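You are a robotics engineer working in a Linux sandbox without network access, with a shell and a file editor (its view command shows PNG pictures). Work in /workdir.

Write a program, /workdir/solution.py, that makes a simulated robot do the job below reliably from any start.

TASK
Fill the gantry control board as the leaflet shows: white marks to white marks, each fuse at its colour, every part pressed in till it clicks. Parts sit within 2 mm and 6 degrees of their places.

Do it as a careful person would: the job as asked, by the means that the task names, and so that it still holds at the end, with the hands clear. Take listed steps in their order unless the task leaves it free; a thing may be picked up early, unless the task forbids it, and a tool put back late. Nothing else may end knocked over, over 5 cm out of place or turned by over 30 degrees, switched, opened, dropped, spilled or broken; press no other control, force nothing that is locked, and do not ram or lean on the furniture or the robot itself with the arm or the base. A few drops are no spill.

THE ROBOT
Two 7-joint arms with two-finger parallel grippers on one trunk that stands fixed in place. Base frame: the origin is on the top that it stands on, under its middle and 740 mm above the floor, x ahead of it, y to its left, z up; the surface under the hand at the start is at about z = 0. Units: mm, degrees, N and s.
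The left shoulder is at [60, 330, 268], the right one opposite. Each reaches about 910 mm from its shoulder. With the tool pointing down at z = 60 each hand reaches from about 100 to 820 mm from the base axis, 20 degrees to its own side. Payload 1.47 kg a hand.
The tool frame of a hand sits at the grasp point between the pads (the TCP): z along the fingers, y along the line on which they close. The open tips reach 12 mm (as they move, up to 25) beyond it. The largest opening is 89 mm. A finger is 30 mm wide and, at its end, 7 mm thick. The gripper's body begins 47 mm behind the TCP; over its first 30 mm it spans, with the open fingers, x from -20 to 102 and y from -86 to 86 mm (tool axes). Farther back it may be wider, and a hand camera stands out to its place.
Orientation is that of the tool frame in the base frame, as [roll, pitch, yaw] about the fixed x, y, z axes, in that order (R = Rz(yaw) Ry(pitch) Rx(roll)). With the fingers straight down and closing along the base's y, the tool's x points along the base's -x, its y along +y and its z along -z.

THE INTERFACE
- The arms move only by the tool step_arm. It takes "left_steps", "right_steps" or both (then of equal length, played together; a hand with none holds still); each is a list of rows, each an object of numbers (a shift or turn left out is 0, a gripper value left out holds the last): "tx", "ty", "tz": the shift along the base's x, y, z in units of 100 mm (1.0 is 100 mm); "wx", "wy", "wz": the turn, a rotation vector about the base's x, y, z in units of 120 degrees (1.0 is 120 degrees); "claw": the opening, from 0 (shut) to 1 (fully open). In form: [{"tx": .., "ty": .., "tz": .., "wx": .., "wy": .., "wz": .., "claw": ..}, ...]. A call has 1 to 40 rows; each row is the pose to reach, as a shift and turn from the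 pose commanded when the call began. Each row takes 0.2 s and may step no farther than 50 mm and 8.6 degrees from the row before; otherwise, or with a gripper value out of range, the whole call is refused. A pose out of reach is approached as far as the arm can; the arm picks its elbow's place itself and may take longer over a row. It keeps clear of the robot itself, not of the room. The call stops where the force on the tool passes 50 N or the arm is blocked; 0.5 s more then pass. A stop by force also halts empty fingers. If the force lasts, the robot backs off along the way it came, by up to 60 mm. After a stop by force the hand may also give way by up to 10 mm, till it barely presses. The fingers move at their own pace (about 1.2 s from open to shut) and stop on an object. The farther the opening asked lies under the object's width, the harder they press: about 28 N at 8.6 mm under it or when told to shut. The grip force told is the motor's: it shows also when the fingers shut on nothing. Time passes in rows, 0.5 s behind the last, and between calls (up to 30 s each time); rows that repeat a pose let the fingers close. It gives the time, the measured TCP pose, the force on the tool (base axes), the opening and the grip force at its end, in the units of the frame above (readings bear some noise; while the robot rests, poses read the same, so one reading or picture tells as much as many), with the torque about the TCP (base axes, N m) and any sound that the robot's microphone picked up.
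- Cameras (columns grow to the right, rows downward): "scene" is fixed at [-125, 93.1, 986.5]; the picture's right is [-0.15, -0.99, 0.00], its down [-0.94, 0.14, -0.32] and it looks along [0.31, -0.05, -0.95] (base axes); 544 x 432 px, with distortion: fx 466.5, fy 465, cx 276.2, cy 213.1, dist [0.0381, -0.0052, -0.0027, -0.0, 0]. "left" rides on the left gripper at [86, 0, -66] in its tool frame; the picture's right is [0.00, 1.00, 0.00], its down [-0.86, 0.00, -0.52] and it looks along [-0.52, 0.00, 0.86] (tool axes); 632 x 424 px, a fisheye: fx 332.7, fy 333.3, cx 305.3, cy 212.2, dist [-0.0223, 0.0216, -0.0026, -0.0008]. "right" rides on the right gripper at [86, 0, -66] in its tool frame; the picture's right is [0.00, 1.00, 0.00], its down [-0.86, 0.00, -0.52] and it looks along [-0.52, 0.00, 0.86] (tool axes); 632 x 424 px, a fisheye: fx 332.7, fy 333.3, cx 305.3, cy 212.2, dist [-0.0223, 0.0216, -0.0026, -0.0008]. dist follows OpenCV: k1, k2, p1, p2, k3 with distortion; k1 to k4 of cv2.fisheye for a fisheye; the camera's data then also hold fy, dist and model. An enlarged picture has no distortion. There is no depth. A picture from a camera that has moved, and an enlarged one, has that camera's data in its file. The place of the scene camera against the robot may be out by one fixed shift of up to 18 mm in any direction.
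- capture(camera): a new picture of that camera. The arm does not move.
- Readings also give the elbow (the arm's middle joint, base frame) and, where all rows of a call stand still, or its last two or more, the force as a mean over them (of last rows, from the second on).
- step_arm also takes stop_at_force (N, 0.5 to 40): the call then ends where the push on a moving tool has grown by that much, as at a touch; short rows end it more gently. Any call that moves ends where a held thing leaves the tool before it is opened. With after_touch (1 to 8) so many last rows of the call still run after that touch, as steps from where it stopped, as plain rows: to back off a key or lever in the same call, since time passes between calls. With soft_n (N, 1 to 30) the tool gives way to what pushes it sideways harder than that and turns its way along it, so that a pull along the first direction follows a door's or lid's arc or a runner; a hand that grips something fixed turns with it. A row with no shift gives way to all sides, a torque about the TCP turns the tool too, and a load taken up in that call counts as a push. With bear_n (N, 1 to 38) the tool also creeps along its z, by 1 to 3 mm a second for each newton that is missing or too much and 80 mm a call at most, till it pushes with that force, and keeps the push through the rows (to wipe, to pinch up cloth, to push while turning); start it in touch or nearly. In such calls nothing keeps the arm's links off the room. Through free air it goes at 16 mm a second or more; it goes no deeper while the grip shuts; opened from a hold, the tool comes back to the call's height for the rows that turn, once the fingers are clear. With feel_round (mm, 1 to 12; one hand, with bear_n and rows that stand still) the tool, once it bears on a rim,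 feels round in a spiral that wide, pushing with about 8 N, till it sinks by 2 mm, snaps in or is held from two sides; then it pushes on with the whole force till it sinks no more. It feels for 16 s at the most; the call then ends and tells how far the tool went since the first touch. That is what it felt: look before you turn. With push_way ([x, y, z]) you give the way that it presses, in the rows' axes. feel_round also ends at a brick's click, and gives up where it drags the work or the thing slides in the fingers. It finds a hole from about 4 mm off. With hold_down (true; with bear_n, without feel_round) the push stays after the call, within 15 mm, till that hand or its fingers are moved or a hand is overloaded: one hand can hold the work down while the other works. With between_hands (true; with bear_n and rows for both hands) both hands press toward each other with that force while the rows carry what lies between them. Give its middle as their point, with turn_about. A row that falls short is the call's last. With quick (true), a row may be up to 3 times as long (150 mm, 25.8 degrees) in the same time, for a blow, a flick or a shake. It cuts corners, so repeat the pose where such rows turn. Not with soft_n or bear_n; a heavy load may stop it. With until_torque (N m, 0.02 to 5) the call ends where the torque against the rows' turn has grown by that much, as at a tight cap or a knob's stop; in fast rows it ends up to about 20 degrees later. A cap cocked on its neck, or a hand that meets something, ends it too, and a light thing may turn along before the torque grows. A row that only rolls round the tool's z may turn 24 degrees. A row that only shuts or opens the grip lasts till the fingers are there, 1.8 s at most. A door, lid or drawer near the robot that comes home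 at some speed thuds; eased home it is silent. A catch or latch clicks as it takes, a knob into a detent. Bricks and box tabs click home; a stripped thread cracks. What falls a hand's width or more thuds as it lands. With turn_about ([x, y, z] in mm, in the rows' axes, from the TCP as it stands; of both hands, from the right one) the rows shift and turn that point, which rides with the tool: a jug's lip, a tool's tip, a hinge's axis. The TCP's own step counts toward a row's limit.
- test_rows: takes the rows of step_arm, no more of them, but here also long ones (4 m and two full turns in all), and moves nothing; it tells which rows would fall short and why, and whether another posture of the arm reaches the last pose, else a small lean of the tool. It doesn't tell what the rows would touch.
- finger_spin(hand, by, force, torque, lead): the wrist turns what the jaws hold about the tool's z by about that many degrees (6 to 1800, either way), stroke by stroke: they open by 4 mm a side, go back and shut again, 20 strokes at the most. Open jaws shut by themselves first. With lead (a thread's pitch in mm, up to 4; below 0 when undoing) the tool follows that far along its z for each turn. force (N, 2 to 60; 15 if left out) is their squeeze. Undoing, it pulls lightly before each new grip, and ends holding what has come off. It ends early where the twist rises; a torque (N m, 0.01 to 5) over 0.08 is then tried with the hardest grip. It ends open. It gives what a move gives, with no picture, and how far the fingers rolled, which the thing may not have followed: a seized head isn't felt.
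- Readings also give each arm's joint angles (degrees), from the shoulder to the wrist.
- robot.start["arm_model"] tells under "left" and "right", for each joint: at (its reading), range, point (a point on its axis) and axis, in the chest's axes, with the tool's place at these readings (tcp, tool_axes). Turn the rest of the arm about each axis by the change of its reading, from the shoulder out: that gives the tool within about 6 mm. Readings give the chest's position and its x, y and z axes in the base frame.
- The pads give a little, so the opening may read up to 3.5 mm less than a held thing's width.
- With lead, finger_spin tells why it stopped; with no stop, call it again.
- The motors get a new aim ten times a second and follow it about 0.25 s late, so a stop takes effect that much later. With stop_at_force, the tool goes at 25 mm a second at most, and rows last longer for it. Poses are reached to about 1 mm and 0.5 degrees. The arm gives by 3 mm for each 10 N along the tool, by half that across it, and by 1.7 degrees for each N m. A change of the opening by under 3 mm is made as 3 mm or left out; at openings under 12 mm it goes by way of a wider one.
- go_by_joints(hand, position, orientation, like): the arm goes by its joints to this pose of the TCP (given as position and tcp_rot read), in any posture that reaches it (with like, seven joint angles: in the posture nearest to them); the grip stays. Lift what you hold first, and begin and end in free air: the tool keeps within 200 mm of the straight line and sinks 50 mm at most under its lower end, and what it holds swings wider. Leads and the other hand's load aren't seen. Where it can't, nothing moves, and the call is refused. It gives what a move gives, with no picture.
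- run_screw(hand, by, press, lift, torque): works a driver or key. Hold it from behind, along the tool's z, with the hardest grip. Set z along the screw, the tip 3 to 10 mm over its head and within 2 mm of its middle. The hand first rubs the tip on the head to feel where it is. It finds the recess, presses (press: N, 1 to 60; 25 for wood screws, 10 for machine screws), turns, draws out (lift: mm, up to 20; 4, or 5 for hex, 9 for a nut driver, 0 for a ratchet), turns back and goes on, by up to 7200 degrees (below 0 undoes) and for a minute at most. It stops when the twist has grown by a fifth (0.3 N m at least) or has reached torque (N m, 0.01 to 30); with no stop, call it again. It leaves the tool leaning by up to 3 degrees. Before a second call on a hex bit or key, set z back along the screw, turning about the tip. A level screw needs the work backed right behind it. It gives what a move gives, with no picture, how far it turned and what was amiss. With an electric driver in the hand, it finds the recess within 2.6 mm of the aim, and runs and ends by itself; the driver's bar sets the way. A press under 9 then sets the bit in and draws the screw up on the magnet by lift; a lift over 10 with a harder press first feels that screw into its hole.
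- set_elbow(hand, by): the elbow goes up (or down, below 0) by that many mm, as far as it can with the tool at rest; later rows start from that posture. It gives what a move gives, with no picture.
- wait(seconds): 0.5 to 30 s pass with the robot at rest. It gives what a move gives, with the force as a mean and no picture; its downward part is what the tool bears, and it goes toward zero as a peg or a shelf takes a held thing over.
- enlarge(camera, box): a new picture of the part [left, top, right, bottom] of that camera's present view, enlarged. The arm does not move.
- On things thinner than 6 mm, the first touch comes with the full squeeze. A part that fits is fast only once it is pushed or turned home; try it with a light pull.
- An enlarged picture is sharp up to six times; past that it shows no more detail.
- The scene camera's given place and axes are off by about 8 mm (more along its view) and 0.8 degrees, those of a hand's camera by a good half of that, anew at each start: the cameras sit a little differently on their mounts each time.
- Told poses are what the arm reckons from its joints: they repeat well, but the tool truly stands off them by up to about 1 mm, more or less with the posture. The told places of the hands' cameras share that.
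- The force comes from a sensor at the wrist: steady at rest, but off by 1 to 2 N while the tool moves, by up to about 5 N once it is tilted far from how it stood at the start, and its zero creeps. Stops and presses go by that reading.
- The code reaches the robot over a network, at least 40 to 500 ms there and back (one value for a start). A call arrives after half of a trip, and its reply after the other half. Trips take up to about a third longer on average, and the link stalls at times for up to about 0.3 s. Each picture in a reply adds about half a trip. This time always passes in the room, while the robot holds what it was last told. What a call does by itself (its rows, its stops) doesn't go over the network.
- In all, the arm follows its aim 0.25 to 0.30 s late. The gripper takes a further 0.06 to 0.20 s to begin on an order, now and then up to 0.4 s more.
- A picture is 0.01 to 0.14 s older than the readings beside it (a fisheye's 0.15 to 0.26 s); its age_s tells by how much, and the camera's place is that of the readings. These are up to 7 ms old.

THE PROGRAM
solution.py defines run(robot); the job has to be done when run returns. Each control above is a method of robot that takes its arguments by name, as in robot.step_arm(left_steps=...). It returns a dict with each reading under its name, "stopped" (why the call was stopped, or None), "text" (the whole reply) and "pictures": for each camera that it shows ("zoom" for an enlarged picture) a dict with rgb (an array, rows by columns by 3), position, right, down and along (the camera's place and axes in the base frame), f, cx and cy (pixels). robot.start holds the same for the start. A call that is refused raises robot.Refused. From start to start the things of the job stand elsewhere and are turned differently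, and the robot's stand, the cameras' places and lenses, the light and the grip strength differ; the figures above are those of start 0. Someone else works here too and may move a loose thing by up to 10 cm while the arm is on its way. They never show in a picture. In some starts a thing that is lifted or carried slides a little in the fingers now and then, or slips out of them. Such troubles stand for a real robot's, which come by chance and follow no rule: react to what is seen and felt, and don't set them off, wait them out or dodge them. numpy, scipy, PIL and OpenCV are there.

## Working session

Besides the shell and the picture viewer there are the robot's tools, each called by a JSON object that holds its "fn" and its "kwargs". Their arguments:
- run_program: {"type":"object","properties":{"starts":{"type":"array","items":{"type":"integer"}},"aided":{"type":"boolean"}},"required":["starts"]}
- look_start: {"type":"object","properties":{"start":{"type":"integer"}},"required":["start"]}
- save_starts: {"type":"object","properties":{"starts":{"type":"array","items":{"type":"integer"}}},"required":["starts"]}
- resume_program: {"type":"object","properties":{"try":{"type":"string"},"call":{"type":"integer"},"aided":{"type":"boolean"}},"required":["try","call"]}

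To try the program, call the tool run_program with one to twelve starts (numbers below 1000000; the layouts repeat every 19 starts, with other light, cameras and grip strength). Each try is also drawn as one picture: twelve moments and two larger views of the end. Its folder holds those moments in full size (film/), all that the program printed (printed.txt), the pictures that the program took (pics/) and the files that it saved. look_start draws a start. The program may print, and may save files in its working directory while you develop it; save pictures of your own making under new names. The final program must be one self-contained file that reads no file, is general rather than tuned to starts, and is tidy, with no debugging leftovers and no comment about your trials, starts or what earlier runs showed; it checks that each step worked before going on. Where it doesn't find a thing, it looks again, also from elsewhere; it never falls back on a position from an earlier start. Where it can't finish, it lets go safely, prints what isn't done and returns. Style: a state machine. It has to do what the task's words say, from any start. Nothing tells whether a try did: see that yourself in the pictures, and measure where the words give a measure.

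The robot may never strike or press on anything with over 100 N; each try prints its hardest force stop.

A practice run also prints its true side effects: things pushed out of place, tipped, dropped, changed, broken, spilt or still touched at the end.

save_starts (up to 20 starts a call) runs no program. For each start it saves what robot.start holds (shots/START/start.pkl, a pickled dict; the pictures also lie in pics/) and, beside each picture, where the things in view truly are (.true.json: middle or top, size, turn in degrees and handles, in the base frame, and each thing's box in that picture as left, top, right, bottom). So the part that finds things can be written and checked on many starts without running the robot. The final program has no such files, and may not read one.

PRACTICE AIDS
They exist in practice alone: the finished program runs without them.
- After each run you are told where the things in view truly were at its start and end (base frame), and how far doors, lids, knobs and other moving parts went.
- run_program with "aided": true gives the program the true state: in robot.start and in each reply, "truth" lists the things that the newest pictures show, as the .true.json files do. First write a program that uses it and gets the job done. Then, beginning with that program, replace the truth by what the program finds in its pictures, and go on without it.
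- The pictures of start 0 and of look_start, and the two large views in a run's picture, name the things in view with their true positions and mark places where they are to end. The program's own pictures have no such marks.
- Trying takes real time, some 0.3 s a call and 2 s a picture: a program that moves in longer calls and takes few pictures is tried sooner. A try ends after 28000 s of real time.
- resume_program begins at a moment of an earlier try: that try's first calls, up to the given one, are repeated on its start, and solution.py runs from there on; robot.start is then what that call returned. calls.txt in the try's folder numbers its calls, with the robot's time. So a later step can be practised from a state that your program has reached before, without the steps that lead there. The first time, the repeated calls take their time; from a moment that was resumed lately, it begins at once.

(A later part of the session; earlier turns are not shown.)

```bash
cd /workdir && cat src/f_rig.py src/g_bench.py
```

```text
# ------------------------------------------------------------ the controls

class Trouble(Exception):
    """A step did not work as planned."""


class Refusal(Trouble):
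    """The robot would not make a move."""


class Stopped(Trouble):
    """A move was cut short by a force or by a part that left the fingers."""


def works(step, *arguments):
    """Try a step that has alternatives. A move that was cut short is still a trouble."""
    try:
        step(*arguments)
    except Stopped:
        raise
    except Trouble:
        return False
    return True


def pose_arguments(pose):
    with warnings.catch_warnings():
        warnings.simplefilter('ignore')
        angles = Rotation.from_matrix(pose[:3, :3]).as_euler('xyz', degrees=True)
    return {'position': pose[:3, 3].tolist(), 'orientation': angles.tolist()}


class Rig:
    """The robot's controls and cameras in terms of poses, and what it last reported."""

    def __init__(self, robot):
        self.robot, self.reading = robot, dict(robot.start)
        self.arms = {hand: Arm(hand, robot.start) for hand in HANDS}
        self.lenses = {hand: robot.start['pictures'][hand] for hand in HANDS}
        self.aim = {hand: self.tool(hand) for hand in HANDS}
        self.mount = {hand: inverse(self.tool(hand)) @ told_camera(self.lenses[hand]) for hand in HANDS}
        self.correction = {hand: np.eye(4) for hand in HANDS}
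        self.at_rest, self.clicks, self.pops = True, 0, []

    def tool(self, hand):
        rotation = Rotation.from_euler('xyz', self.reading[hand + '_tcp_rot'], degrees=True)
        return frame(rotation.as_matrix(), self.reading[hand + '_position'])

    def camera(self, hand):
        return self.tool(hand) @ self.mount[hand] @ self.correction[hand]

    def joints(self, hand):
        return np.array(self.reading[hand + '_joint angles'], float)

    def opening(self, hand):
        return float(self.reading[hand + '_gripper_width'])

    def call(self, control, **arguments):
        try:
            reply = getattr(self.robot, control)(**arguments)
        except self.robot.Refused as refusal:
            raise Refusal(f'{control} was refused: {refusal}') from None
        self.reading.update(reply)
        heard = str(reply.get('heard'))
        self.clicks += 'snap' in heard or 'click' in heard
        if 'pop' in heard:
            self.pops += [self.tool(hand)[:3, 3] for hand in HANDS]
        return reply

    def rest(self):
        if not self.at_rest:
            self.call('wait', seconds=0.5)
            self.at_rest = True

    def rows(self, hand, pose, pace):
        """The rows of a straight way from the commanded pose, of at most pace mm each."""
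        start = self.aim[hand]
        way = untwist(frame(pose[:3, :3] @ start[:3, :3].T, (pose - start)[:3, 3]))
        count = int(np.clip(np.ceil(max(norm(way[:3]) / pace, norm(way[3:]) / 6)), 1, 36))
        scaled = way / np.repeat((100, 120), 3)
        return [dict(zip(('tx', 'ty', 'tz', 'wx', 'wy', 'wz'), (scaled * (i + 1) / count).tolist()))
                for i in range(count)]

    def step(self, hand, rows, pose=None, **options):
        """Play rows that end at this pose. Tells why they were stopped, if they were."""
        stopped = self.call('step_arm', **{hand + '_steps': rows}, **options)['stopped']
        self.at_rest = False
        self.aim[hand] = self.tool(hand) if stopped or pose is None else pose
        return stopped

    def glide(self, hand, pose, pace=30.0):
        """Go straight to a pose through free air."""
        stopped = self.step(hand, self.rows(hand, pose, pace), pose)
        self.check_arrival(hand, pose, stopped, 8.0)

    def feel(self, hand, pose, force=4.0, pace=4.0):
        """Go straight to a pose, but stop at a touch. Tells whether there was one."""
        stopped = self.step(hand, self.rows(hand, pose, pace), pose, stop_at_force=force)
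        if not stopped:
            self.check_arrival(hand, pose, None)
        return bool(stopped)

    def bear(self, hand, force, rows, **options):
        """Press straight down with a force for a number of rows. Tells whether something clicked."""
        clicks = self.clicks
        self.step(hand, [{'tz': 0.0}] * rows, bear_n=force, push_way=(-Z).tolist(), **options)
        return self.clicks > clicks

    def swing(self, hand, pose, joints):
        """Go to a pose by the joints."""
        stopped = self.call('go_by_joints', hand=hand, like=joints.tolist(), **pose_arguments(pose))['stopped']
        self.at_rest, self.aim[hand] = False, pose
        self.check_arrival(hand, pose, stopped)

    def check_arrival(self, hand, pose, stopped, slack=3.0):
        distance, angle = gap(self.tool(hand), pose)
        if stopped or max(distance, angle) > 2.0:
            self.aim[hand] = self.tool(hand)
        if stopped:
            raise Stopped(f'the {hand} hand was {stopped}')
        if max(distance, angle) > slack:
            raise Trouble(f'the {hand} hand ends {distance:.0f} mm from its aim')

    def reaches(self, hand, pose):
        """Whether the robot can go straight to this pose without meeting itself."""
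        reply = self.robot.test_rows(**{hand + '_steps': self.rows(hand, pose, 15.0)})
        return 'every row is in reach' in reply['text']

    def grip(self, hand, opening):
        """Open or shut the fingers, and tell how far apart they end."""
        row = {'claw': float(np.clip(opening / FULL_OPENING, 0, 1))}
        self.step(hand, [row, row], self.aim[hand])
        return self.opening(hand)

    def pixel(self, hand, point):
        """Where a point shows in a hand's fisheye picture."""
        lens, local = self.lenses[hand], apply(inverse(self.camera(hand)), point)
        angle = np.arctan2(norm(local[:2]), local[2])
        bent = angle * (1 + np.asarray(lens['dist']) @ angle ** np.arange(2, 9, 2))
        return bent * unit(local[:2]) * (lens['f'], lens['fy']) + (lens['cx'], lens['cy'])

    def look(self, hand, point, radius):
        """An enlarged picture of what lies within a radius of a point."""
        self.rest()
        lens = self.lenses[hand]
        size = np.array(lens['rgb'].shape[1::-1])
        half = np.minimum(lens['f'] * np.arctan2(radius, norm(point - self.camera(hand)[:3, 3])), size / 2)
        middle = np.clip(self.pixel(hand, point), half, size - half)
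        box = np.r_[middle - half, middle + half].round().astype(int).tolist()
        picture = self.call('enlarge', camera=hand, box=box)['pictures']['zoom']
        fingers = (finger_shape(self.opening(hand)), self.tool(hand))
        return View(picture, self.camera(hand), [fingers])


# ------------------------------------------------ the table and the way over it

@dataclass(eq=False)
class Part:
    kind: Kind
    pose: np.ndarray
    worth: float = 1.0
    support: float = 1.0

    @property
    def middle(self):
        return apply(self.pose, self.kind.shape.middle)

    @property
    def boxes(self):
        return posed(self.pose, self.kind.shape.boxes)


@dataclass
class Bench:
    """What is known to be on the table."""
    board: np.ndarray = None
    leaflet: np.ndarray = None
    holder: np.ndarray = None
    loose: list = field(default_factory=list)
    doubtful: list = field(default_factory=list)
    seated: dict = field(default_factory=dict)

    def tall_things(self):
        leaflet = block((380, 900), about(2000), (0, 270)) if self.leaflet is None else posed(self.leaflet, LEAFLET_BOXES)
        return np.vstack([MAST, leaflet] + ([] if self.board is None else [posed(shift(*self.board[:3, 3]), SURROUNDINGS)]))

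    def furniture(self):
        """The boxes of the table, the board and the holder."""
        return np.vstack([TABLE] + [posed(pose, own) for pose, own in ((self.board, BOARD_BOXES), (self.holder, HOLDER.boxes))
                                    if pose is not None])

    def floor(self, point):
        """The height of what a thing at this point would lie on."""
        boxes = self.furniture()
        local = ((point - boxes[:, :3])[:, None] @ boxes[:, 6:].reshape(-1, 3, 3))[:, 0]
        return (boxes[:, 2] + boxes[:, 5])[(np.abs(local) < boxes[:, 3:6])[:, :2].all(1)].max(initial=0.0)

    def off_board(self, point):
        """How far a point lies beside the board."""
        return norm(np.maximum(np.abs(apply(inverse(self.board), point)) - BOARD.high, 0)[:2])

    def crowding(self, socket):
        """The loose parts that lie on the board close to a socket."""
        seated = Part(socket.kind, self.board @ socket.seat).boxes
        return [part for part in self.loose if self.off_board(part.middle) < 5 and least_gap(part.boxes, seated) < 20]

    def grounded(self, part):
        """The part with its lowest point on the floor, if it seems to be near it."""
        hull = apply(part.pose, part.kind.shape.hull)
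        lowest = hull[hull[:, 2].argmin()]
        above = min((lowest[2] - floor for floor in (0.0, self.floor(lowest), self.floor(part.middle))), key=abs)
        return replace(part, pose=moved(part.pose, -above * Z)) if abs(above) < 3.5 else part

    def obstacles(self, but=None):
        """The boxes of all that is known, the table's first."""
        parts = [part.boxes for part in (*self.loose, *self.seated.values()) if part is not but]
        return np.vstack([self.furniture(), self.tall_things(), *parts])


def gaps_to(boxes, obstacles, far):
    """The gap between a set of boxes and each obstacle, or far where it is larger."""
    near = (point_gaps(boxes[:, :3], obstacles) - np.linalg.norm(boxes[:, 3:6], axis=1)[:, None]) < far
    gaps = np.full(len(obstacles), float(far))
    if near.any():
        gaps[near.any(0)] = np.minimum(box_gaps(boxes[near.any(1)], obstacles[near.any(0)]).min(0), far)
    return gaps


def least_gap(boxes, obstacles, far=60.0):
    return gaps_to(boxes, obstacles, far).min()


def ball_gap(first, first_radii, second, second_radii):
    return (np.linalg.norm(first[:, None] - second, axis=2) - first_radii[:, None] - second_radii).min()


def hand_boxes(opening):
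    return np.vstack([finger_boxes(opening, opening), palm_boxes(opening)])


OPEN_HAND = hand_boxes(FULL_OPENING)


class Mover:
    """Plans and makes the arms' moves through free air."""

    # An idle arm waits turned a little or far outward, whichever leaves the other one room.
    PARKED = np.array([[-20.0, -30, 0, 130, 0, 80, 0], [-90.0, 0, 0, 103, 0, 90, 0]])
    READY = np.array([30.0, -25, 0, 120, 0, 85, 0])
    AIR = 12.0
    CRUISING_HEIGHT = 60.0

    def __init__(self, rig, bench):
        self.rig, self.bench = rig, bench
        self.held = {hand: None for hand in HANDS}
        self.postures = {}

    def body(self, hand):
        """The boxes of a hand and of what it holds, in the tool's frame."""
        boxes = hand_boxes(self.rig.opening(hand))
        return boxes if self.held[hand] is None else np.vstack([boxes, self.held[hand].boxes])

    def arm_room(self, hand, joints):
        """How far the links of an arm stay from the table and the tall things on it."""
        arm = self.rig.arms[hand]
        things = np.vstack([self.bench.tall_things(), block((-300, 900), about(2000), (-100, 35))])
        moving = arm.ball_links >= 3
        return (point_gaps(arm.balls(joints)[moving], things).min(1) - arm.radii[moving]).min()

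    def own_room(self, hand, joints, body):
        """How far a hand and its forearm stay from that arm's foot and upper arm."""
        arm = self.rig.arms[hand]
        balls, inner, outer = arm.balls(joints), arm.ball_links <= 2, arm.ball_links >= 5
        return min(ball_gap(balls[inner], arm.radii[inner], balls[outer], arm.radii[outer]),
                   (point_gaps(balls[inner], posed(arm.pose(joints), body)).min(1) - arm.radii[inner]).min())

    def room_between(self, hand, joints, body, other_joints, other_body):
        """How far the links of each arm stay from the other arm and its hand."""
        arm, other = self.rig.arms[hand], self.rig.arms[OTHER[hand]]
        balls, other_balls = arm.balls(joints), other.balls(other_joints)
        return min(ball_gap(balls, arm.radii, other_balls, other.radii),
                   (point_gaps(balls, posed(other.pose(other_joints), other_body)).min(1) - arm.radii).min(),
                   (point_gaps(other_balls, posed(arm.pose(joints), body)).min(1) - other.radii).min())

    def posture(self, hand, pose, body):
        """Joint angles for a pose while the other arm is parked, and a cost for how near
        they come to the joints' limits and the arms to each other; or None."""
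        arm, key = self.rig.arms[hand], (hand, *(pose[:3, 3] // 20), *(10 * pose[:3, :3]).round().ravel())
        if key not in self.postures:
            self.postures[key] = arm.solve(pose)
        joints = None if self.postures[key] is None else arm.solve(pose, self.postures[key])
        if joints is None or self.arm_room(hand, joints) < self.AIR / 2:
            return None
        own = self.own_room(hand, joints, body)
        between = max(self.room_between(hand, joints, body, parked, OPEN_HAND) for parked in self.PARKED)
        if own < -10 or between < 2:
            return None
        spare = np.minimum(joints - arm.limits[:, 0], arm.limits[:, 1] - joints)
        cramped = np.maximum(0, 1 - spare / (30, 15, 30, 12, 30, 20, 35))
        tight = np.maximum(0, [(20 - own) / 10, (25 - between) / 10, min(25 - joints[5], 40) / 20])
        return joints, 3 * cramped @ cramped + tight @ tight

    def way_test(self, hand, start, end):
        """A test of whether the arm can swing between two postures on its way from start to end. It has to
        keep off what is known, and above what else may lie about but for a steep way up and down."""
        arm, other = self.rig.arms[hand], OTHER[hand]
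        body, other_body = self.body(hand), self.body(other)
        obstacles = np.vstack([self.bench.obstacles(), posed(self.rig.tool(other), other_body)])
        ends = [posed(arm.pose(joints), body) for joints in (start, end)]

        def room(joints):
            return np.r_[gaps_to(posed(arm.pose(joints), body), obstacles, self.AIR + 2),
                         self.arm_room(hand, joints), self.own_room(hand, joints, body),
                         self.room_between(hand, joints, body, self.rig.joints(other), other_body)]

        def high_enough(joints):
            boxes = posed(arm.pose(joints), body)
            allowed = [box_gaps(at, TABLE)[:, 0] - 10 + 1.2 * np.linalg.norm((boxes - at)[:, :2], axis=1) for at in ends]
            return (box_gaps(boxes, TABLE)[:, 0] > np.minimum(np.minimum(*allowed), self.CRUISING_HEIGHT)).all()

        def is_free(first, second):
            count = int(np.abs((second - first) * (1, 1, 1, 1, 0.6, 0.6, 0.3)).max() / 2) + 3
            samples = np.linspace(first, second, count)[1:]
            return all((room(joints) > needed).all() and high_enough(joints) for k in (3, 1, 2, 0) for joints in samples[k::4])

        needed = np.minimum(np.minimum(room(start), room(end)) - 1, self.AIR)
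        needed[-2:] -= 5
        return is_free

    def stops_near(self, hand, pose, joints):
        """Poses, with their joint angles, that may lead into or out of a pose: above it, behind it and toward the open."""
        arm = self.rig.arms[hand]
        slant = Z + unit((arm.pose(self.READY) - pose)[:3, 3] * (1, 1, 0))
        poses = [moved(pose, way) for way in (50 * Z, 130 * Z, -60 * pose[:3, 2], 40 * slant, 100 * slant)]
        return [stop for stop in ((pose, arm.solve(pose, joints)) for pose in poses) if stop[1] is not None]

    def route(self, hand, pose, joints):
        """The quickest chain of stops, each a pose with its joint angles, that leads to a pose in free air."""
        arm, start = self.rig.arms[hand], (self.rig.aim[hand], self.rig.joints(hand))
        ready = [np.r_[first, self.READY[1:6], last] for first in (self.READY[0], -30) for last in (start[1][6], joints[6])]
        stops = [start, *self.stops_near(hand, *start), *((arm.pose(at), at) for at in ready),
                 *self.stops_near(hand, pose, joints), (pose, joints)]
        angles = np.array([stop[1] for stop in stops])
        seconds = 1 + np.abs(angles[:, None] - angles).max(2) / 40
        test = self.way_test(hand, start[1], joints)
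        is_free = lru_cache(None)(lambda a, b: test(angles[a], angles[b]))
        while True:
            before, chain = dijkstra(seconds, indices=0, return_predecessors=True)[1], [len(stops) - 1]
            while chain[0] > 0:
                chain.insert(0, before[chain[0]])
            if chain[0] < 0:
                raise Trouble(f'the {hand} hand has no free way to {pose[:3, 3].round()}')
            blocked = next((leg for leg in zip(chain, chain[1:]) if not is_free(*leg)), None)
            if blocked is None:
                return [stops[i] for i in chain[1:]]
            seconds[blocked] = np.inf

    def swing(self, hand, pose, joints):
        """Go one leg by the joints; in halves where it bends far or is refused, and a short piece then straight."""
        arm, now = self.rig.arms[hand], self.rig.joints(hand)
        path = np.array([arm.pose(at)[:3, 3] for at in np.linspace(now, joints, 13)])
        chord = np.linspace(path[0], path[-1], 13)
        if np.linalg.norm(path - chord, axis=1).max() < 150 and path[:, 2].min() > chord[:, 2].min() - 30:
            try:
                return self.rig.swing(hand, pose, joints)
            except Refusal:
                if np.abs(joints - now).max() < 20:
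                    if not self.rig.reaches(hand, pose):
                        raise
                    return self.rig.glide(hand, pose)
        self.swing(hand, arm.pose((now + joints) / 2), (now + joints) / 2)
        return self.swing(hand, pose, joints)

    def travel(self, hand, pose, joints):
        """Take a hand to a pose while the other arm stays where it is."""
        for stop in self.route(hand, pose, joints):
            self.swing(hand, *stop)

    def park(self, hand, joints=PARKED[0]):
        now = self.rig.joints(hand)
        joints = np.r_[joints[:6], np.clip(now[6], -60, 60)]
        if np.abs(now - joints).max() > 8:
            self.travel(hand, self.rig.arms[hand].pose(joints), joints)

    def go(self, hand, pose, joints):
        """Park the other arm out of the way, and take a hand to a pose."""
        other, body = OTHER[hand], self.body(hand)
        parked = max(self.PARKED, key=lambda parked: min(self.room_between(hand, joints, body, parked, OPEN_HAND), 50)
                     - abs(parked[0] - self.rig.joints(other)[0]) / 20)
        if not works(self.park, other, parked):
            self.park(hand)
            self.park(other, parked)
        self.travel(hand, pose, joints)

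    def sight_is_free(self, hand, joints, eye, target):
        line = np.linspace(target, eye, 16)[1:-2]
        arms = [(self.rig.arms[hand], joints), (self.rig.arms[OTHER[hand]], self.PARKED[0])]
        things = MAST if self.bench.leaflet is None else self.bench.tall_things()
        return (point_gaps(line, things).min() > 5
                and all(ball_gap(line, np.zeros(len(line)), arm.balls(at), arm.radii) > 10 for arm, at in arms))

    def face(self, hand, target, distance, slants=(0, 15, 30), bearings=range(0, 360, 60), rolls=range(0, 360, 45)):
        """Turn a hand's camera on a point from a distance. It looks down at one of the
        slants, from one of the bearings; a roll is the heading of the picture's rows."""
        body, now, obstacles = self.body(hand), self.rig.joints(hand), self.bench.obstacles()
        options = []
        for slant in slants:
            if len(options) > 2 and min(option[0] for option in options) < slant / 10:
                break
            for bearing, roll in itertools.product(bearings if slant else (0,), rolls):
                eye = target + distance * unit(Z + np.tan(np.radians(slant)) * level(bearing))
                pose = axes(level(roll), target - eye, eye) @ turn(X, 6) @ inverse(CAMERA_IN_TOOL)
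                posture = least_gap(posed(pose, body), obstacles) > self.AIR and self.posture(hand, pose, body)
                if posture and self.own_room(hand, posture[0], body) > 25:
                    joints, strain = posture
                    hidden = not self.sight_is_free(hand, joints, eye, target)
                    options.append((strain + np.abs(joints - now).max() / 200 + slant / 10 + 5 * hidden, pose, joints))
        for _, pose, joints in sorted(options, key=lambda option: option[0])[:3]:
            if works(self.go, hand, pose, joints):
                return
        raise Trouble(f'the {hand} camera cannot be turned on {target.round()}')
```

```bash
cd /workdir && cat src/h_finding.py
```

```text
# ---------------------------------------------------------- finding things

LEAST_WORTH, SURE_WORTH = 0.22, 0.36
TONE_AXES = np.array([[0.3, 0.3, 0.3], [0.707, -0.707, 0], [0.408, 0.408, -0.816]], np.float32)


def tones(rgb):
    """Brightness and two colour figures, to which exposure and colour cast only add constants."""
    return np.log(np.asarray(rgb, np.float32) + 10) @ TONE_AXES.T


def tone_of(colour):
    return tones(PALETTE[colour]) - tones(PALETTE['table'])


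def shrunk(view, point, half, pixel):
    """The tones of a square round a point, in pixels of this many mm and half of them each
    way, and a mask that is 0 where the view ends or something known stands in front."""
    step, centre = view.scale(point) * pixel, view.project(point)
    grid = centre + step * np.stack(np.meshgrid(*2 * [np.arange(-half, half + 1)]), -1)
    soft = cv2.GaussianBlur(view.rgb, (0, 0), 0.45 * step) if step > 1.5 else view.rgb
    clear = ((grid >= 0) & (grid <= view.size - 1)).all(2).astype(np.float32)
    for outline in view.outlines_before(point):
        cv2.fillConvexPoly(clear, cv2.convexHull(np.round((outline - centre) / step + half).astype(np.int32)), 0)
    return tones(view.sample(soft, grid)), clear


def table_tone(image):
    """The commonest dull tone of a picture."""
    flat = image.reshape(-1, 3)
    return np.median(flat[np.argsort(np.linalg.norm(flat[:, 1:], axis=1))[:max(len(flat) // 2, 1)]], axis=0)


def correlations(image, clear, drawings, masks):
    """How well each drawing agrees, inside its mask, with each window of an image where that is clear."""
    size = (int(np.sqrt(masks.shape[1])),) * 2
    masks = masks / masks.sum(1, keepdims=True)
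    weighted = drawings.transpose(0, 2, 1) * masks[:, None]

    def windows(values):
        return np.lib.stride_tricks.sliding_window_view(values, size, (0, 1)).reshape(-1, masks.shape[1])

    seen, valid = windows(image * clear[..., None]), np.ones_like(masks[:1]) if clear.all() else windows(clear)
    share = valid @ masks.T + 1e-6
    seen_mean = (seen @ masks.T).reshape(-1, 3, len(masks)) / share[:, None]
    drawn_mean = (valid @ weighted.reshape(-1, masks.shape[1]).T).reshape(len(valid), -1, 3).transpose(0, 2, 1) / share[:, None]
    agreement = seen.reshape(len(seen) // 3, -1) @ weighted.reshape(len(masks), -1).T / share - (seen_mean * drawn_mean).sum(1)
    seen_spread = np.maximum(windows((image ** 2).sum(2) * clear) @ masks.T / share - (seen_mean ** 2).sum(1), 0) + 0.002
    drawn_spread = np.maximum(valid @ ((drawings ** 2).sum(2) * masks).T / share - (drawn_mean ** 2).sum(1), 0) + 1e-4
    scale = np.sqrt(np.sqrt(seen_spread * drawn_spread) * (seen_spread + drawn_spread) / 2)
    return agreement / scale * np.sqrt(np.minimum(share / 0.6, 1))


def likeness(view, shape, poses, slack, detail=16):
    """Compare a view with drawings of a shape at poses that share its middle, each shifted by up to slack
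    mm. Gives each pose's best correlation and the pixel where its middle then shows."""
    middle, pixel = apply(poses[0], shape.middle), shape.span / detail
    half, reach, step = int(detail) + 3, int(np.ceil(slack / pixel)), view.scale(middle) * pixel
    size, centre = 2 * half + 1, view.project(middle)
    image, clear = shrunk(view, middle, half + reach, pixel)
    outside = clear > 0
    outside[2:-2, 2:-2] = False
    rim = image[outside] if outside.any() else image[0]
    table = table_tone(rim)
    ground = np.exp(np.linalg.solve(TONE_AXES, np.median(rim, axis=0) - table + tones(PALETTE['table']))) - 10
    blank = np.tile(np.r_[np.maximum(ground, 0), 0].astype(np.float32), (4 * size, 4 * size, 1))
    drawings, masks = [], []
    for pose in poses:
        shade = 0.7 + 0.3 * np.maximum(shape.face_normals @ pose[2, :3], -0.5)
        values = np.c_[shape.face_colours * shade[:, None], np.ones(len(shade))].tolist()
        pixels = 4 * ((view.project(apply(pose, shape.face_corners)) - centre) / step + half) + 1.5
        canvas = shape.paint(blank.copy(), pixels, apply(inverse(pose), view.eye), values)
        canvas = cv2.GaussianBlur(cv2.resize(canvas, (size, size), interpolation=cv2.INTER_AREA), (3, 3), 0.55)
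        drawings.append(tones(canvas[..., :3]).reshape(-1, 3))
        masks.append(np.minimum(cv2.blur(canvas[..., 3], (7, 7)) * 3, 1).ravel())
    scores = correlations(image - table, clear, np.array(drawings), np.array(masks))
    rows, columns = np.divmod(scores.argmax(0), 2 * reach + 1)
    return scores.max(0), centre + step * (np.c_[columns, rows] - reach)


def about_middle(shape, rotation, middle):
    """The pose with this rotation that puts a shape's middle at a point."""
    return placed(rotation, middle) @ frame(None, -shape.middle)


def tipped(up):
    """A rotation that turns this direction of a shape upward."""
    return inverse(axes(X if abs(up[0]) < 0.9 else -Z, up))


def best_matches(view, shape, rotations, middle, slack, count, detail=16):
    """The poses that look most like what a view shows near a point; seen from above, they keep its height."""
    scores, pixels = likeness(view, shape, [about_middle(shape, r, middle) for r in rotations], slack, detail)
    chosen = []
    for i in np.argsort(-scores):
        if len(chosen) < count and all(gap(rotations[i], rotations[j])[1] > 25 for j in chosen):
            chosen.append(i)
    if lean(view.eye - middle) < 60:
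        places = view.at_height(pixels, middle[2])
    else:
        places = view.eye + unit(view.rays(pixels)) * norm(middle - view.eye)
    return [(scores[i], about_middle(shape, rotations[i], places[i])) for i in chosen]


def strength_of(image, colour):
    """How much each pixel's tones look like a colour."""
    chroma, wanted = (image - table_tone(image))[..., 1:], tone_of(colour)[1:]
    if colour == 'black':
        return -1.3 * image[..., 0] - 2 * np.maximum(np.linalg.norm(chroma, axis=2) - 0.15, 0)
    way = unit(wanted)
    return np.clip((chroma @ way - 1.2 * np.abs(chroma @ (-way[1], way[0]))) / (0.6 * norm(wanted)), 0, 1)


def blobs(view, colours, size, least=0.12):
    """The spots of these colours, about this many mm wide, that a view shows: their places a little
    above the table and their strengths, the strongest first. A piece of a line counts as weak."""
    width = size * view.scale(view.at_height(view.size / 2, 0))
    zoom = min(10.0 / width, 1.0)
    image, width = tones(cv2.resize(view.rgb, None, fx=zoom, fy=zoom, interpolation=cv2.INTER_AREA)), width * zoom
    strength = np.max([strength_of(image, colour) for colour in colours], axis=0).astype(np.float32)
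    spot = cv2.GaussianBlur(strength, (0, 0), 0.3 * width) - cv2.GaussianBlur(strength, (0, 0), 0.9 * width)
    rows, columns = np.nonzero((spot == cv2.dilate(spot, np.ones((int(width) | 1,) * 2))) & (spot > least))
    soft = cv2.GaussianBlur(strength, (0, 0), 0.5 * width)
    xx, xy, yy = (cv2.Sobel(soft, -1, 2 - n, n) for n in range(3))
    spot *= np.clip(1.2 - np.hypot(xx - yy, 2 * xy) / np.maximum(-xx - yy, 1e-6), 0.2, 1)
    order = np.argsort(-spot[rows, columns])
    pixels = (np.c_[columns, rows][order] + 0.5) * view.size[0] / image.shape[1] - 0.5
    return zip(view.at_height(pixels, 10), spot[rows, columns][order])


def on_level(pose, sink=0.3):
    """The stiffness for a thing that may only slide and turn on what it stands on."""
    return spring((6, 6, sink), (0.3, 0.3, 8), pose)


def find_flat(views, shape):
    """The pose of a large thing that lies flat on the table, or None."""
    matches, fits = [], []
    for view in views:
        middle = view.at_height(view.size / 2, shape.middle[2])
        turns = [turn(Z, a) for a in range(0, 360, 10)]
        matches += [(*match, view) for match in best_matches(view, shape, turns, middle, 130, 2, shape.span // 9)]
    for _, pose, view in sorted(matches, key=lambda match: -match[0])[:5]:
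        turns = [turn(Z, heading(pose[:3, 0]) + a) for a in range(-10, 11, 2)]
        score, pose = best_matches(view, shape, turns, apply(pose, shape.middle), 20, 1, 40)[0]
        fit = fit_edges([view], shape, pose, on_level(pose, 4), (5, 3, 1.5, 1))
        fits.append((fit.support * score * view.shows(apply(pose, shape.points)).mean(), fit.pose))
    worth, pose = max(fits, key=lambda fit: fit[0])
    return pose if worth > 0.1 else None


def find_leaflet(views):
    """The pose of the leaflet, from the long step in brightness along its lower edge; or None."""
    cell, xs, ys = 3.0, np.arange(300, 760, 3.0), np.arange(-520, 720, 3.0)
    grid = np.stack(np.meshgrid(xs, ys, [0.0], indexing='ij'), -1).reshape(-1, 3)
    total, count = np.zeros((len(xs), len(ys)), np.float32), np.zeros((len(xs), len(ys)), np.float32)
    for view in views:
        image = tones(view.sample(view.smooth, view.project(grid).reshape(len(xs), len(ys), 2)))
        colourful = np.maximum(np.linalg.norm((image - table_tone(image))[..., 1:], axis=2) - 0.25, 0)
        paper = 1.3 * image[..., 0] + 2 * image[..., 2] - 3 * colourful
        seen = cv2.erode(view.shows(grid).reshape(total.shape).astype(np.uint8), np.ones((9, 3)), borderValue=0)
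        ahead = np.minimum(np.roll(paper, -1, 0), np.roll(paper, -3, 0))
        total += seen * np.clip(ahead - np.maximum(np.roll(paper, 1, 0), np.roll(paper, 3, 0)), 0, 0.3) / 0.3
        count += seen
    step, yaws, scores = total / np.maximum(count, 1), np.arange(-30, 31), []
    for yaw in yaws:
        kernel = np.zeros((101, 161), np.float32)
        for along in np.arange(-CARD_SIZE[1] / 2 - 24, CARD_SIZE[1] / 2 + 25, cell):
            row, column = np.round(along / cell * level(yaw + 90)[:2]).astype(int) + (50, 80)
            kernel[row, column] += cell / (CARD_SIZE[1] if abs(along) <= CARD_SIZE[1] / 2 else -60)
        scores.append(cv2.filter2D(step, -1, kernel, borderType=cv2.BORDER_CONSTANT))
    scores, fits = np.array(scores), []
    for _ in range(3):
        yaw, row, column = np.unravel_index(scores.argmax(), scores.shape)
        pose = shift(xs[row], ys[column]) @ turn(Z, yaws[yaw]) @ CARD_IN_LEAFLET
        fit = fit_edges(views, CARD, pose, on_level(pose), (8, 4))
        sides = [edges.match(fit.pose, 3.0)[1][edges.points[:, 0] > 10]
                 for edges in (Edges(view, CARD, fit.pose, 4) for view in views) if len(edges.index)]
        fits.append((scores.max() * np.concatenate([[0], *sides]).mean(), fit.pose @ inverse(CARD_IN_LEAFLET)))
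        scores[:, max(row - 12, 0):row + 13] = 0
    worth, pose = max(fits, key=lambda fit: fit[0])
    return pose if worth > 0.15 else None


def judged(views, kind, fit):
    """A fitted part, with how well its colours and edges agree with the views (0 to 1)."""
    alike = np.mean([likeness(view, kind.shape, [fit.pose], 0.1, 22)[0][0] for view in views])
    support = fit.support if len(views) == 1 else np.mean(
        [fit_edges([view], kind.shape, fit.pose, spring(0.5, 0.01), (0.8,)).support for view in views])
    return Part(kind, fit.pose, max(alike, 0) * support, support)


def part_at_rest(view, kind, pixel, bench, slack=9.0, thorough=False):
    """The part, lying or standing in a usual way, that best explains a view near a pixel."""
    shape, floor, matches = kind.shape, bench.floor(view.at_height(pixel, 12)), []
    rests = [(up, floor - ((shape.hull - shape.middle) @ up).min()) for up in kind.rests]
    if floor >= HOLDER.high[2]:
        rests.append((Z, floor + shape.middle[2]))
    for up, height in rests:
        rotations = [turn(Z, a) @ tipped(up) for a in range(0, 360, 12)]
        matches += best_matches(view, shape, rotations, view.at_height(pixel, height), slack, 2)
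    best = sorted(matches, key=lambda match: -match[0])[:10 if thorough else 3]
    fits = []
    for score, pose in best:
        if score > (0.3 if thorough else max(0.42, best[0][0] - 0.08)):
            rotations = [turn(Z, a) @ placed(pose, (0, 0, 0)) for a in range(-9, 10, 3)]
            pose = best_matches(view, shape, rotations, apply(pose, shape.middle), 1.5, 1, 28)[0][1]
            fits.append(fit_edges([view], shape, pose, resting(Part(kind, pose)), (1.4, 0.8, 0.5)))
    return max((judged([view], kind, fit) for fit in fits), key=lambda part: part.worth, default=None)


def meeting_point(views, pixels):
    """The point that lies nearest to the rays through a pixel of each view."""
    across = [np.eye(3) - np.outer(ray, ray) for ray in (unit(view.rays(pixel)) for view, pixel in zip(views, pixels))]
    return np.linalg.solve(sum(across), sum(matrix @ view.eye for matrix, view in zip(across, views)))


def part_anyhow(views, kind, middle):
    """The part, turned in any way, that best explains two views near a point."""
    shape, fits, tried = kind.shape, [], []
    ups = [level(137.5 * i) * np.sqrt(1 - z * z) + z * Z for i, z in enumerate(np.linspace(-0.98, 0.98, 70))]
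    rotations = [turn(Z, a) @ tipped(up) for up in ups if len(kind.turns) == 1 or up[1] > -0.1 for a in range(0, 360, 20)]
    found = [likeness(view, shape, [about_middle(shape, r, middle) for r in rotations], 8, 13) for view in views]
    for i in np.argsort(-sum(scores for scores, _ in found)):
        if len(tried) < 6 and all(gap(rotations[i], other)[1] > 25 for other in tried):
            tried.append(rotations[i])
            pose = about_middle(shape, rotations[i], meeting_point(views, [pixels[i] for _, pixels in found]))
            fits.append(fit_edges(views, shape, pose, spring(4, 15), (2.5, 1.8, 1.2, 0.8, 0.5)))
    return max((judged(views, kind, fit) for fit in fits), key=lambda part: part.worth)


def stripe_scores(view, pose, rolls):
    """How well the capacitor's sleeve shows its stripe after each of these rolls (in steps
    of 3 degrees): from 2 where it plainly does to -2 where it does not; 0 where that side is hidden."""
    normals = np.array([level(a) for a in range(0, 360, 3)])[:, None]
    points = apply(pose, 9.1 * normals + np.arange(2, 30)[:, None] * Z)
    seen = (unit(view.eye - points) * (normals @ pose[:3, :3].T)).sum(2) > 0.25
    seen &= view.shows(points.reshape(-1, 3)).reshape(seen.shape)
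    red, _, blue = np.log(view.sample(view.smooth, view.project(points)) + 10).transpose(2, 0, 1)

    def evidence(values, valid):
        return (np.clip(values, -1, 1) * valid).sum(1) / np.maximum(valid.sum(1), 10)

    pale = evidence(np.minimum((blue - red + 0.25) / 0.1, (blue - 3.8) / 0.3), seen)
    step, both = np.roll(blue, -1, 0) - np.roll(blue, 1, 0), np.roll(seen, -1, 0) & np.roll(seen, 1, 0)
    rising, falling = (evidence((way * step - 0.22) / 0.22, both) for way in (1, -1))
    inside = (np.asarray(rolls)[:, None] + np.arange(STRIPE[0], STRIPE[1] + 1, 3)) // 3 % 120
    broken = np.maximum(np.maximum(rising, falling), 0)[inside[:, 3:-3]].max(1)
    return pale[inside].mean(1) + (rising[inside[:, 0]] + falling[inside[:, -1]]) / 2 - broken


def rolled(views, part, stiffness, expected=None):
    """A round part turned about its axis as its stripe, or else its pins, show it. A pose
    that it is expected to have settles what the views leave open."""
    rolls = np.arange(-180, 180, 3)
    scores = sum(stripe_scores(view, part.pose, rolls) for view in views)
    if expected is not None:
        scores += 0.6 * np.exp(-(wrap(rolls - heading(part.pose[:3, :3].T @ expected[:3, 0])) / 20) ** 2)
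    best = scores.argmax()
    likely = [turn(Z, roll) for roll in rolls[(scores > scores[best] - 0.1) & ((rolls - rolls[best]) % 15 == 0)]]
    fits = [fit_edges(views, part.kind.shape, part.pose @ roll, turned_stiffness(stiffness, roll), (0.9, 0.5)) for roll in likely]
    return judged(views, part.kind, max(fits, key=lambda fit: fit.support))


def measure(views, kind, middle, bench):
    """The part near a point, from close views of it; or None."""
    guesses = [part for part in (part_at_rest(view, kind, view.project(middle), bench, 9, True) for view in views) if part]
    settled = [judged(views, kind, fit_edges(views, kind.shape, part.pose, resting(part))) for part in guesses]
    best = max(settled, key=lambda part: part.worth, default=Part(kind, about_middle(kind.shape, np.eye(4), middle), 0.0))
    if len(views) > 1:
        askew = [judged(views, kind, fit_edges(views, kind.shape, best.pose, spring(4, 15)))]
        if best.worth < 0.6:
            askew.append(part_anyhow(views, kind, middle))
        best = max([best] + [part for part in askew if part.worth > best.worth + 0.06], key=lambda part: part.worth)
    if kind.round:
        best = rolled(views, best, loose_in_roll(best, spring(1, 2)))
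    else:
        body = shift(*kind.holds[0].middle)
        flipped = [fit_edges(views, kind.shape, best.pose @ body @ turn(axis, 180) @ inverse(body), spring(1, 2)) for axis in (X, Y)]
        best = max([best] + [judged(views, kind, fit) for fit in flipped], key=lambda part: part.worth)
    return best if best.worth > SURE_WORTH else None


def followed(view, part, stiffness, rotations, slack):
    """A part fitted anew near its expected pose, from which it may have turned by one of these rotations."""
    shape, fits = part.kind.shape, []
    matches = best_matches(view, shape, [rotation @ placed(part.pose, (0, 0, 0)) for rotation in rotations], part.middle, slack, 2, 26)
    for pose in [part.pose] + [pose for _, pose in matches]:
        fits.append(fit_edges([view], shape, pose, stiffness, (1.6, 0.9, 0.5)))

    def likelihood(found):
        astray = (found.middle - part.middle) @ part.pose[:3, :3]
        return found.worth * np.exp(-astray @ stiffness[:3, :3] @ astray / 50)

    best = max((judged([view], part.kind, fit) for fit in fits), key=likelihood)
    best.pose = min((best.pose @ turn(Z, a) for a in part.kind.turns), key=lambda pose: gap(pose, part.pose)[1])
    return rolled([view], best, stiffness, part.pose) if part.kind.round else best


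def in_fingers(view, part, tool, play):
    """A held part fitted anew; play is how far it may have turned unnoticed. It is taken
    to sit as before, unless the view plainly shows that it has slid or turned."""
    shape, ray, closing = part.kind.shape, unit(part.middle - view.eye), tool[:3, 1]

    def stiffness(turning):
        return loose_in_roll(part, spring((1.2, 0.4, 1.2), (0.2, turning, 0.2), inverse(tool) @ part.pose))

    def fitted(pose, turning):
        return judged([view], part.kind, fit_edges([view], shape, pose, stiffness(turning), (1.6, 0.9, 0.5)))

    def slid(angles):
        rotations = [turn(closing, a) @ placed(part.pose, (0, 0, 0)) for a in angles]
        for _, pose in best_matches(view, shape, rotations, part.middle, 8, 2, 26):
            across = np.cross(apply(pose, shape.middle) - view.eye, closing)
            slide = across @ (view.eye - part.middle) / (across @ tool[:3, 2])
            yield about_middle(shape, pose, part.middle + slide * tool[:3, 2])

    def preferred(old, poses, turning, gain, more_support):
        new = max((fitted(pose, turning) for pose in poses), key=lambda found: found.worth)
        return new if new.worth > gain * old.worth and new.support > old.support + more_support else old

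    # Along the line of sight the old place is the surer one.
    best = fitted(part.pose, play)
    best.pose = moved(best.pose, -0.8 * ((best.middle - part.middle) @ ray) * ray)
    best = preferred(best, slid([0]), play, 1.06, -0.01)
    if best.support < 0.72:
        ways = [d * ray for d in (-10, -5, 5, 10)] + [d * tool[:3, 2] for d in (-3, 3, 6)]
        best = preferred(best, [*slid(range(-40, 41, 5)), *(moved(best.pose, way) for way in ways)], 3, 1.15, 0.08)
    return rolled([view], best, stiffness(play), part.pose) if part.kind.round else best


def loose_in_roll(part, stiffness):
    """The stiffness with a round part left free to turn about its axis."""
    if part.kind.round:
        stiffness[5, :] = stiffness[:, 5] = 0
        stiffness[5, 5] = 1 / 20 ** 2
    return stiffness


def resting(part):
    """The stiffness for a part at rest."""
    return loose_in_roll(part, on_level(part.pose, 0.5))


def spots_of(view, kind, others):
    """The spots in a view that have the colour of a kind of part and are none of these others."""
    return [(spot, strength) for spot, strength in blobs(view, kind.colours, 1.1 * kind.shape.span)
            if view.shows(spot + 0.7 * kind.shape.span * np.array([X, Y, -X, -Y])).all()
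            and all(norm((spot - other.middle)[:2]) > 12 for other in others)]


def find_parts(view, kinds, bench):
    """The parts of these kinds that a view seems to show."""
    parts = [part_at_rest(view, kind, view.project(spot), bench, 0.45 * kind.shape.span)
             for kind in kinds for spot, _ in spots_of(view, kind, bench.seated.values())[:18]]
    return [part for part in parts if part and part.worth > LEAST_WORTH]


def distinct(parts):
    """Of sightings that overlap, only the best."""
    kept = []
    for part in sorted(parts, key=lambda part: -part.worth):
        if all(norm((part.middle - other.middle)[:2]) > 0.42 * (part.kind.shape.span + other.kind.shape.span) for other in kept):
            kept.append(part)
    return kept


def sight_board(view, board, rough):
    """A fit of the board in one view; a rough guess of its pose may be some centimetres off."""
    if not rough:
        return fit_edges([view], BOARD, board, spring(2, 0.5), (1.5, 0.8, 0.5))
    turns, middle = [turn(Z, heading(board[:3, 0]) + a) for a in (-2, 0, 2)], apply(board, BOARD.middle)
    guesses = [best_matches(view, COARSE_BOARD, turns, middle + dz * Z, 22, 1, 44)[0] for dz in (-9, 0, 9)]
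    return fit_edges([view], BOARD, max(guesses, key=lambda guess: guess[0])[1], spring(6, 0.7), (4, 2.5, 1.5, 0.8, 0.5))


def calibrate(views, board):
    """The board's pose and each camera's error on its mount, from views of the board (with their
    hands) whose cameras stand as told. Each arm may also misjudge its own place a little."""
    def unpack(values):
        return shift(*values[:2]) @ turn(Z, values[2]), dict(zip(HANDS, values[3:].reshape(2, 9)))

    def misfits(values):
        pose, errors = unpack(values)
        apart = [untwist(inverse(moved(told, errors[hand][6:]) @ twist(errors[hand]) @ seen) @ pose)
                 for hand, told, seen in sights]
        return np.r_[(np.array(apart) / np.repeat((0.25, 0.12), 3)).ravel(),
                     values[3:] / np.tile((5, 5, 9, 0.5, 0.5, 0.5, 0.7, 0.7, 0.1), 2)]

    cameras, values = [view.camera for _, view in views], np.r_[board[:2, 3], heading(board[:3, 0]), np.zeros(18)]
    for rough in (True, False, False):
        (board, errors), sights = unpack(values), []
        for (hand, view), told in zip(views, cameras):
            view.camera = moved(told, errors[hand][6:]) @ twist(errors[hand])
            fit = sight_board(view, board, rough)
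            if fit.support > 0.35:
                sights.append((hand, told, inverse(view.camera) @ fit.pose))
        if any(sum(sight[0] == hand for sight in sights) < 2 for hand in HANDS):
            raise Trouble('the cameras do not see the board well')
        values = least_squares(misfits, values, loss='soft_l1').x
    board, errors = unpack(values)
    return board, {hand: twist(errors[hand]) for hand in HANDS}
```

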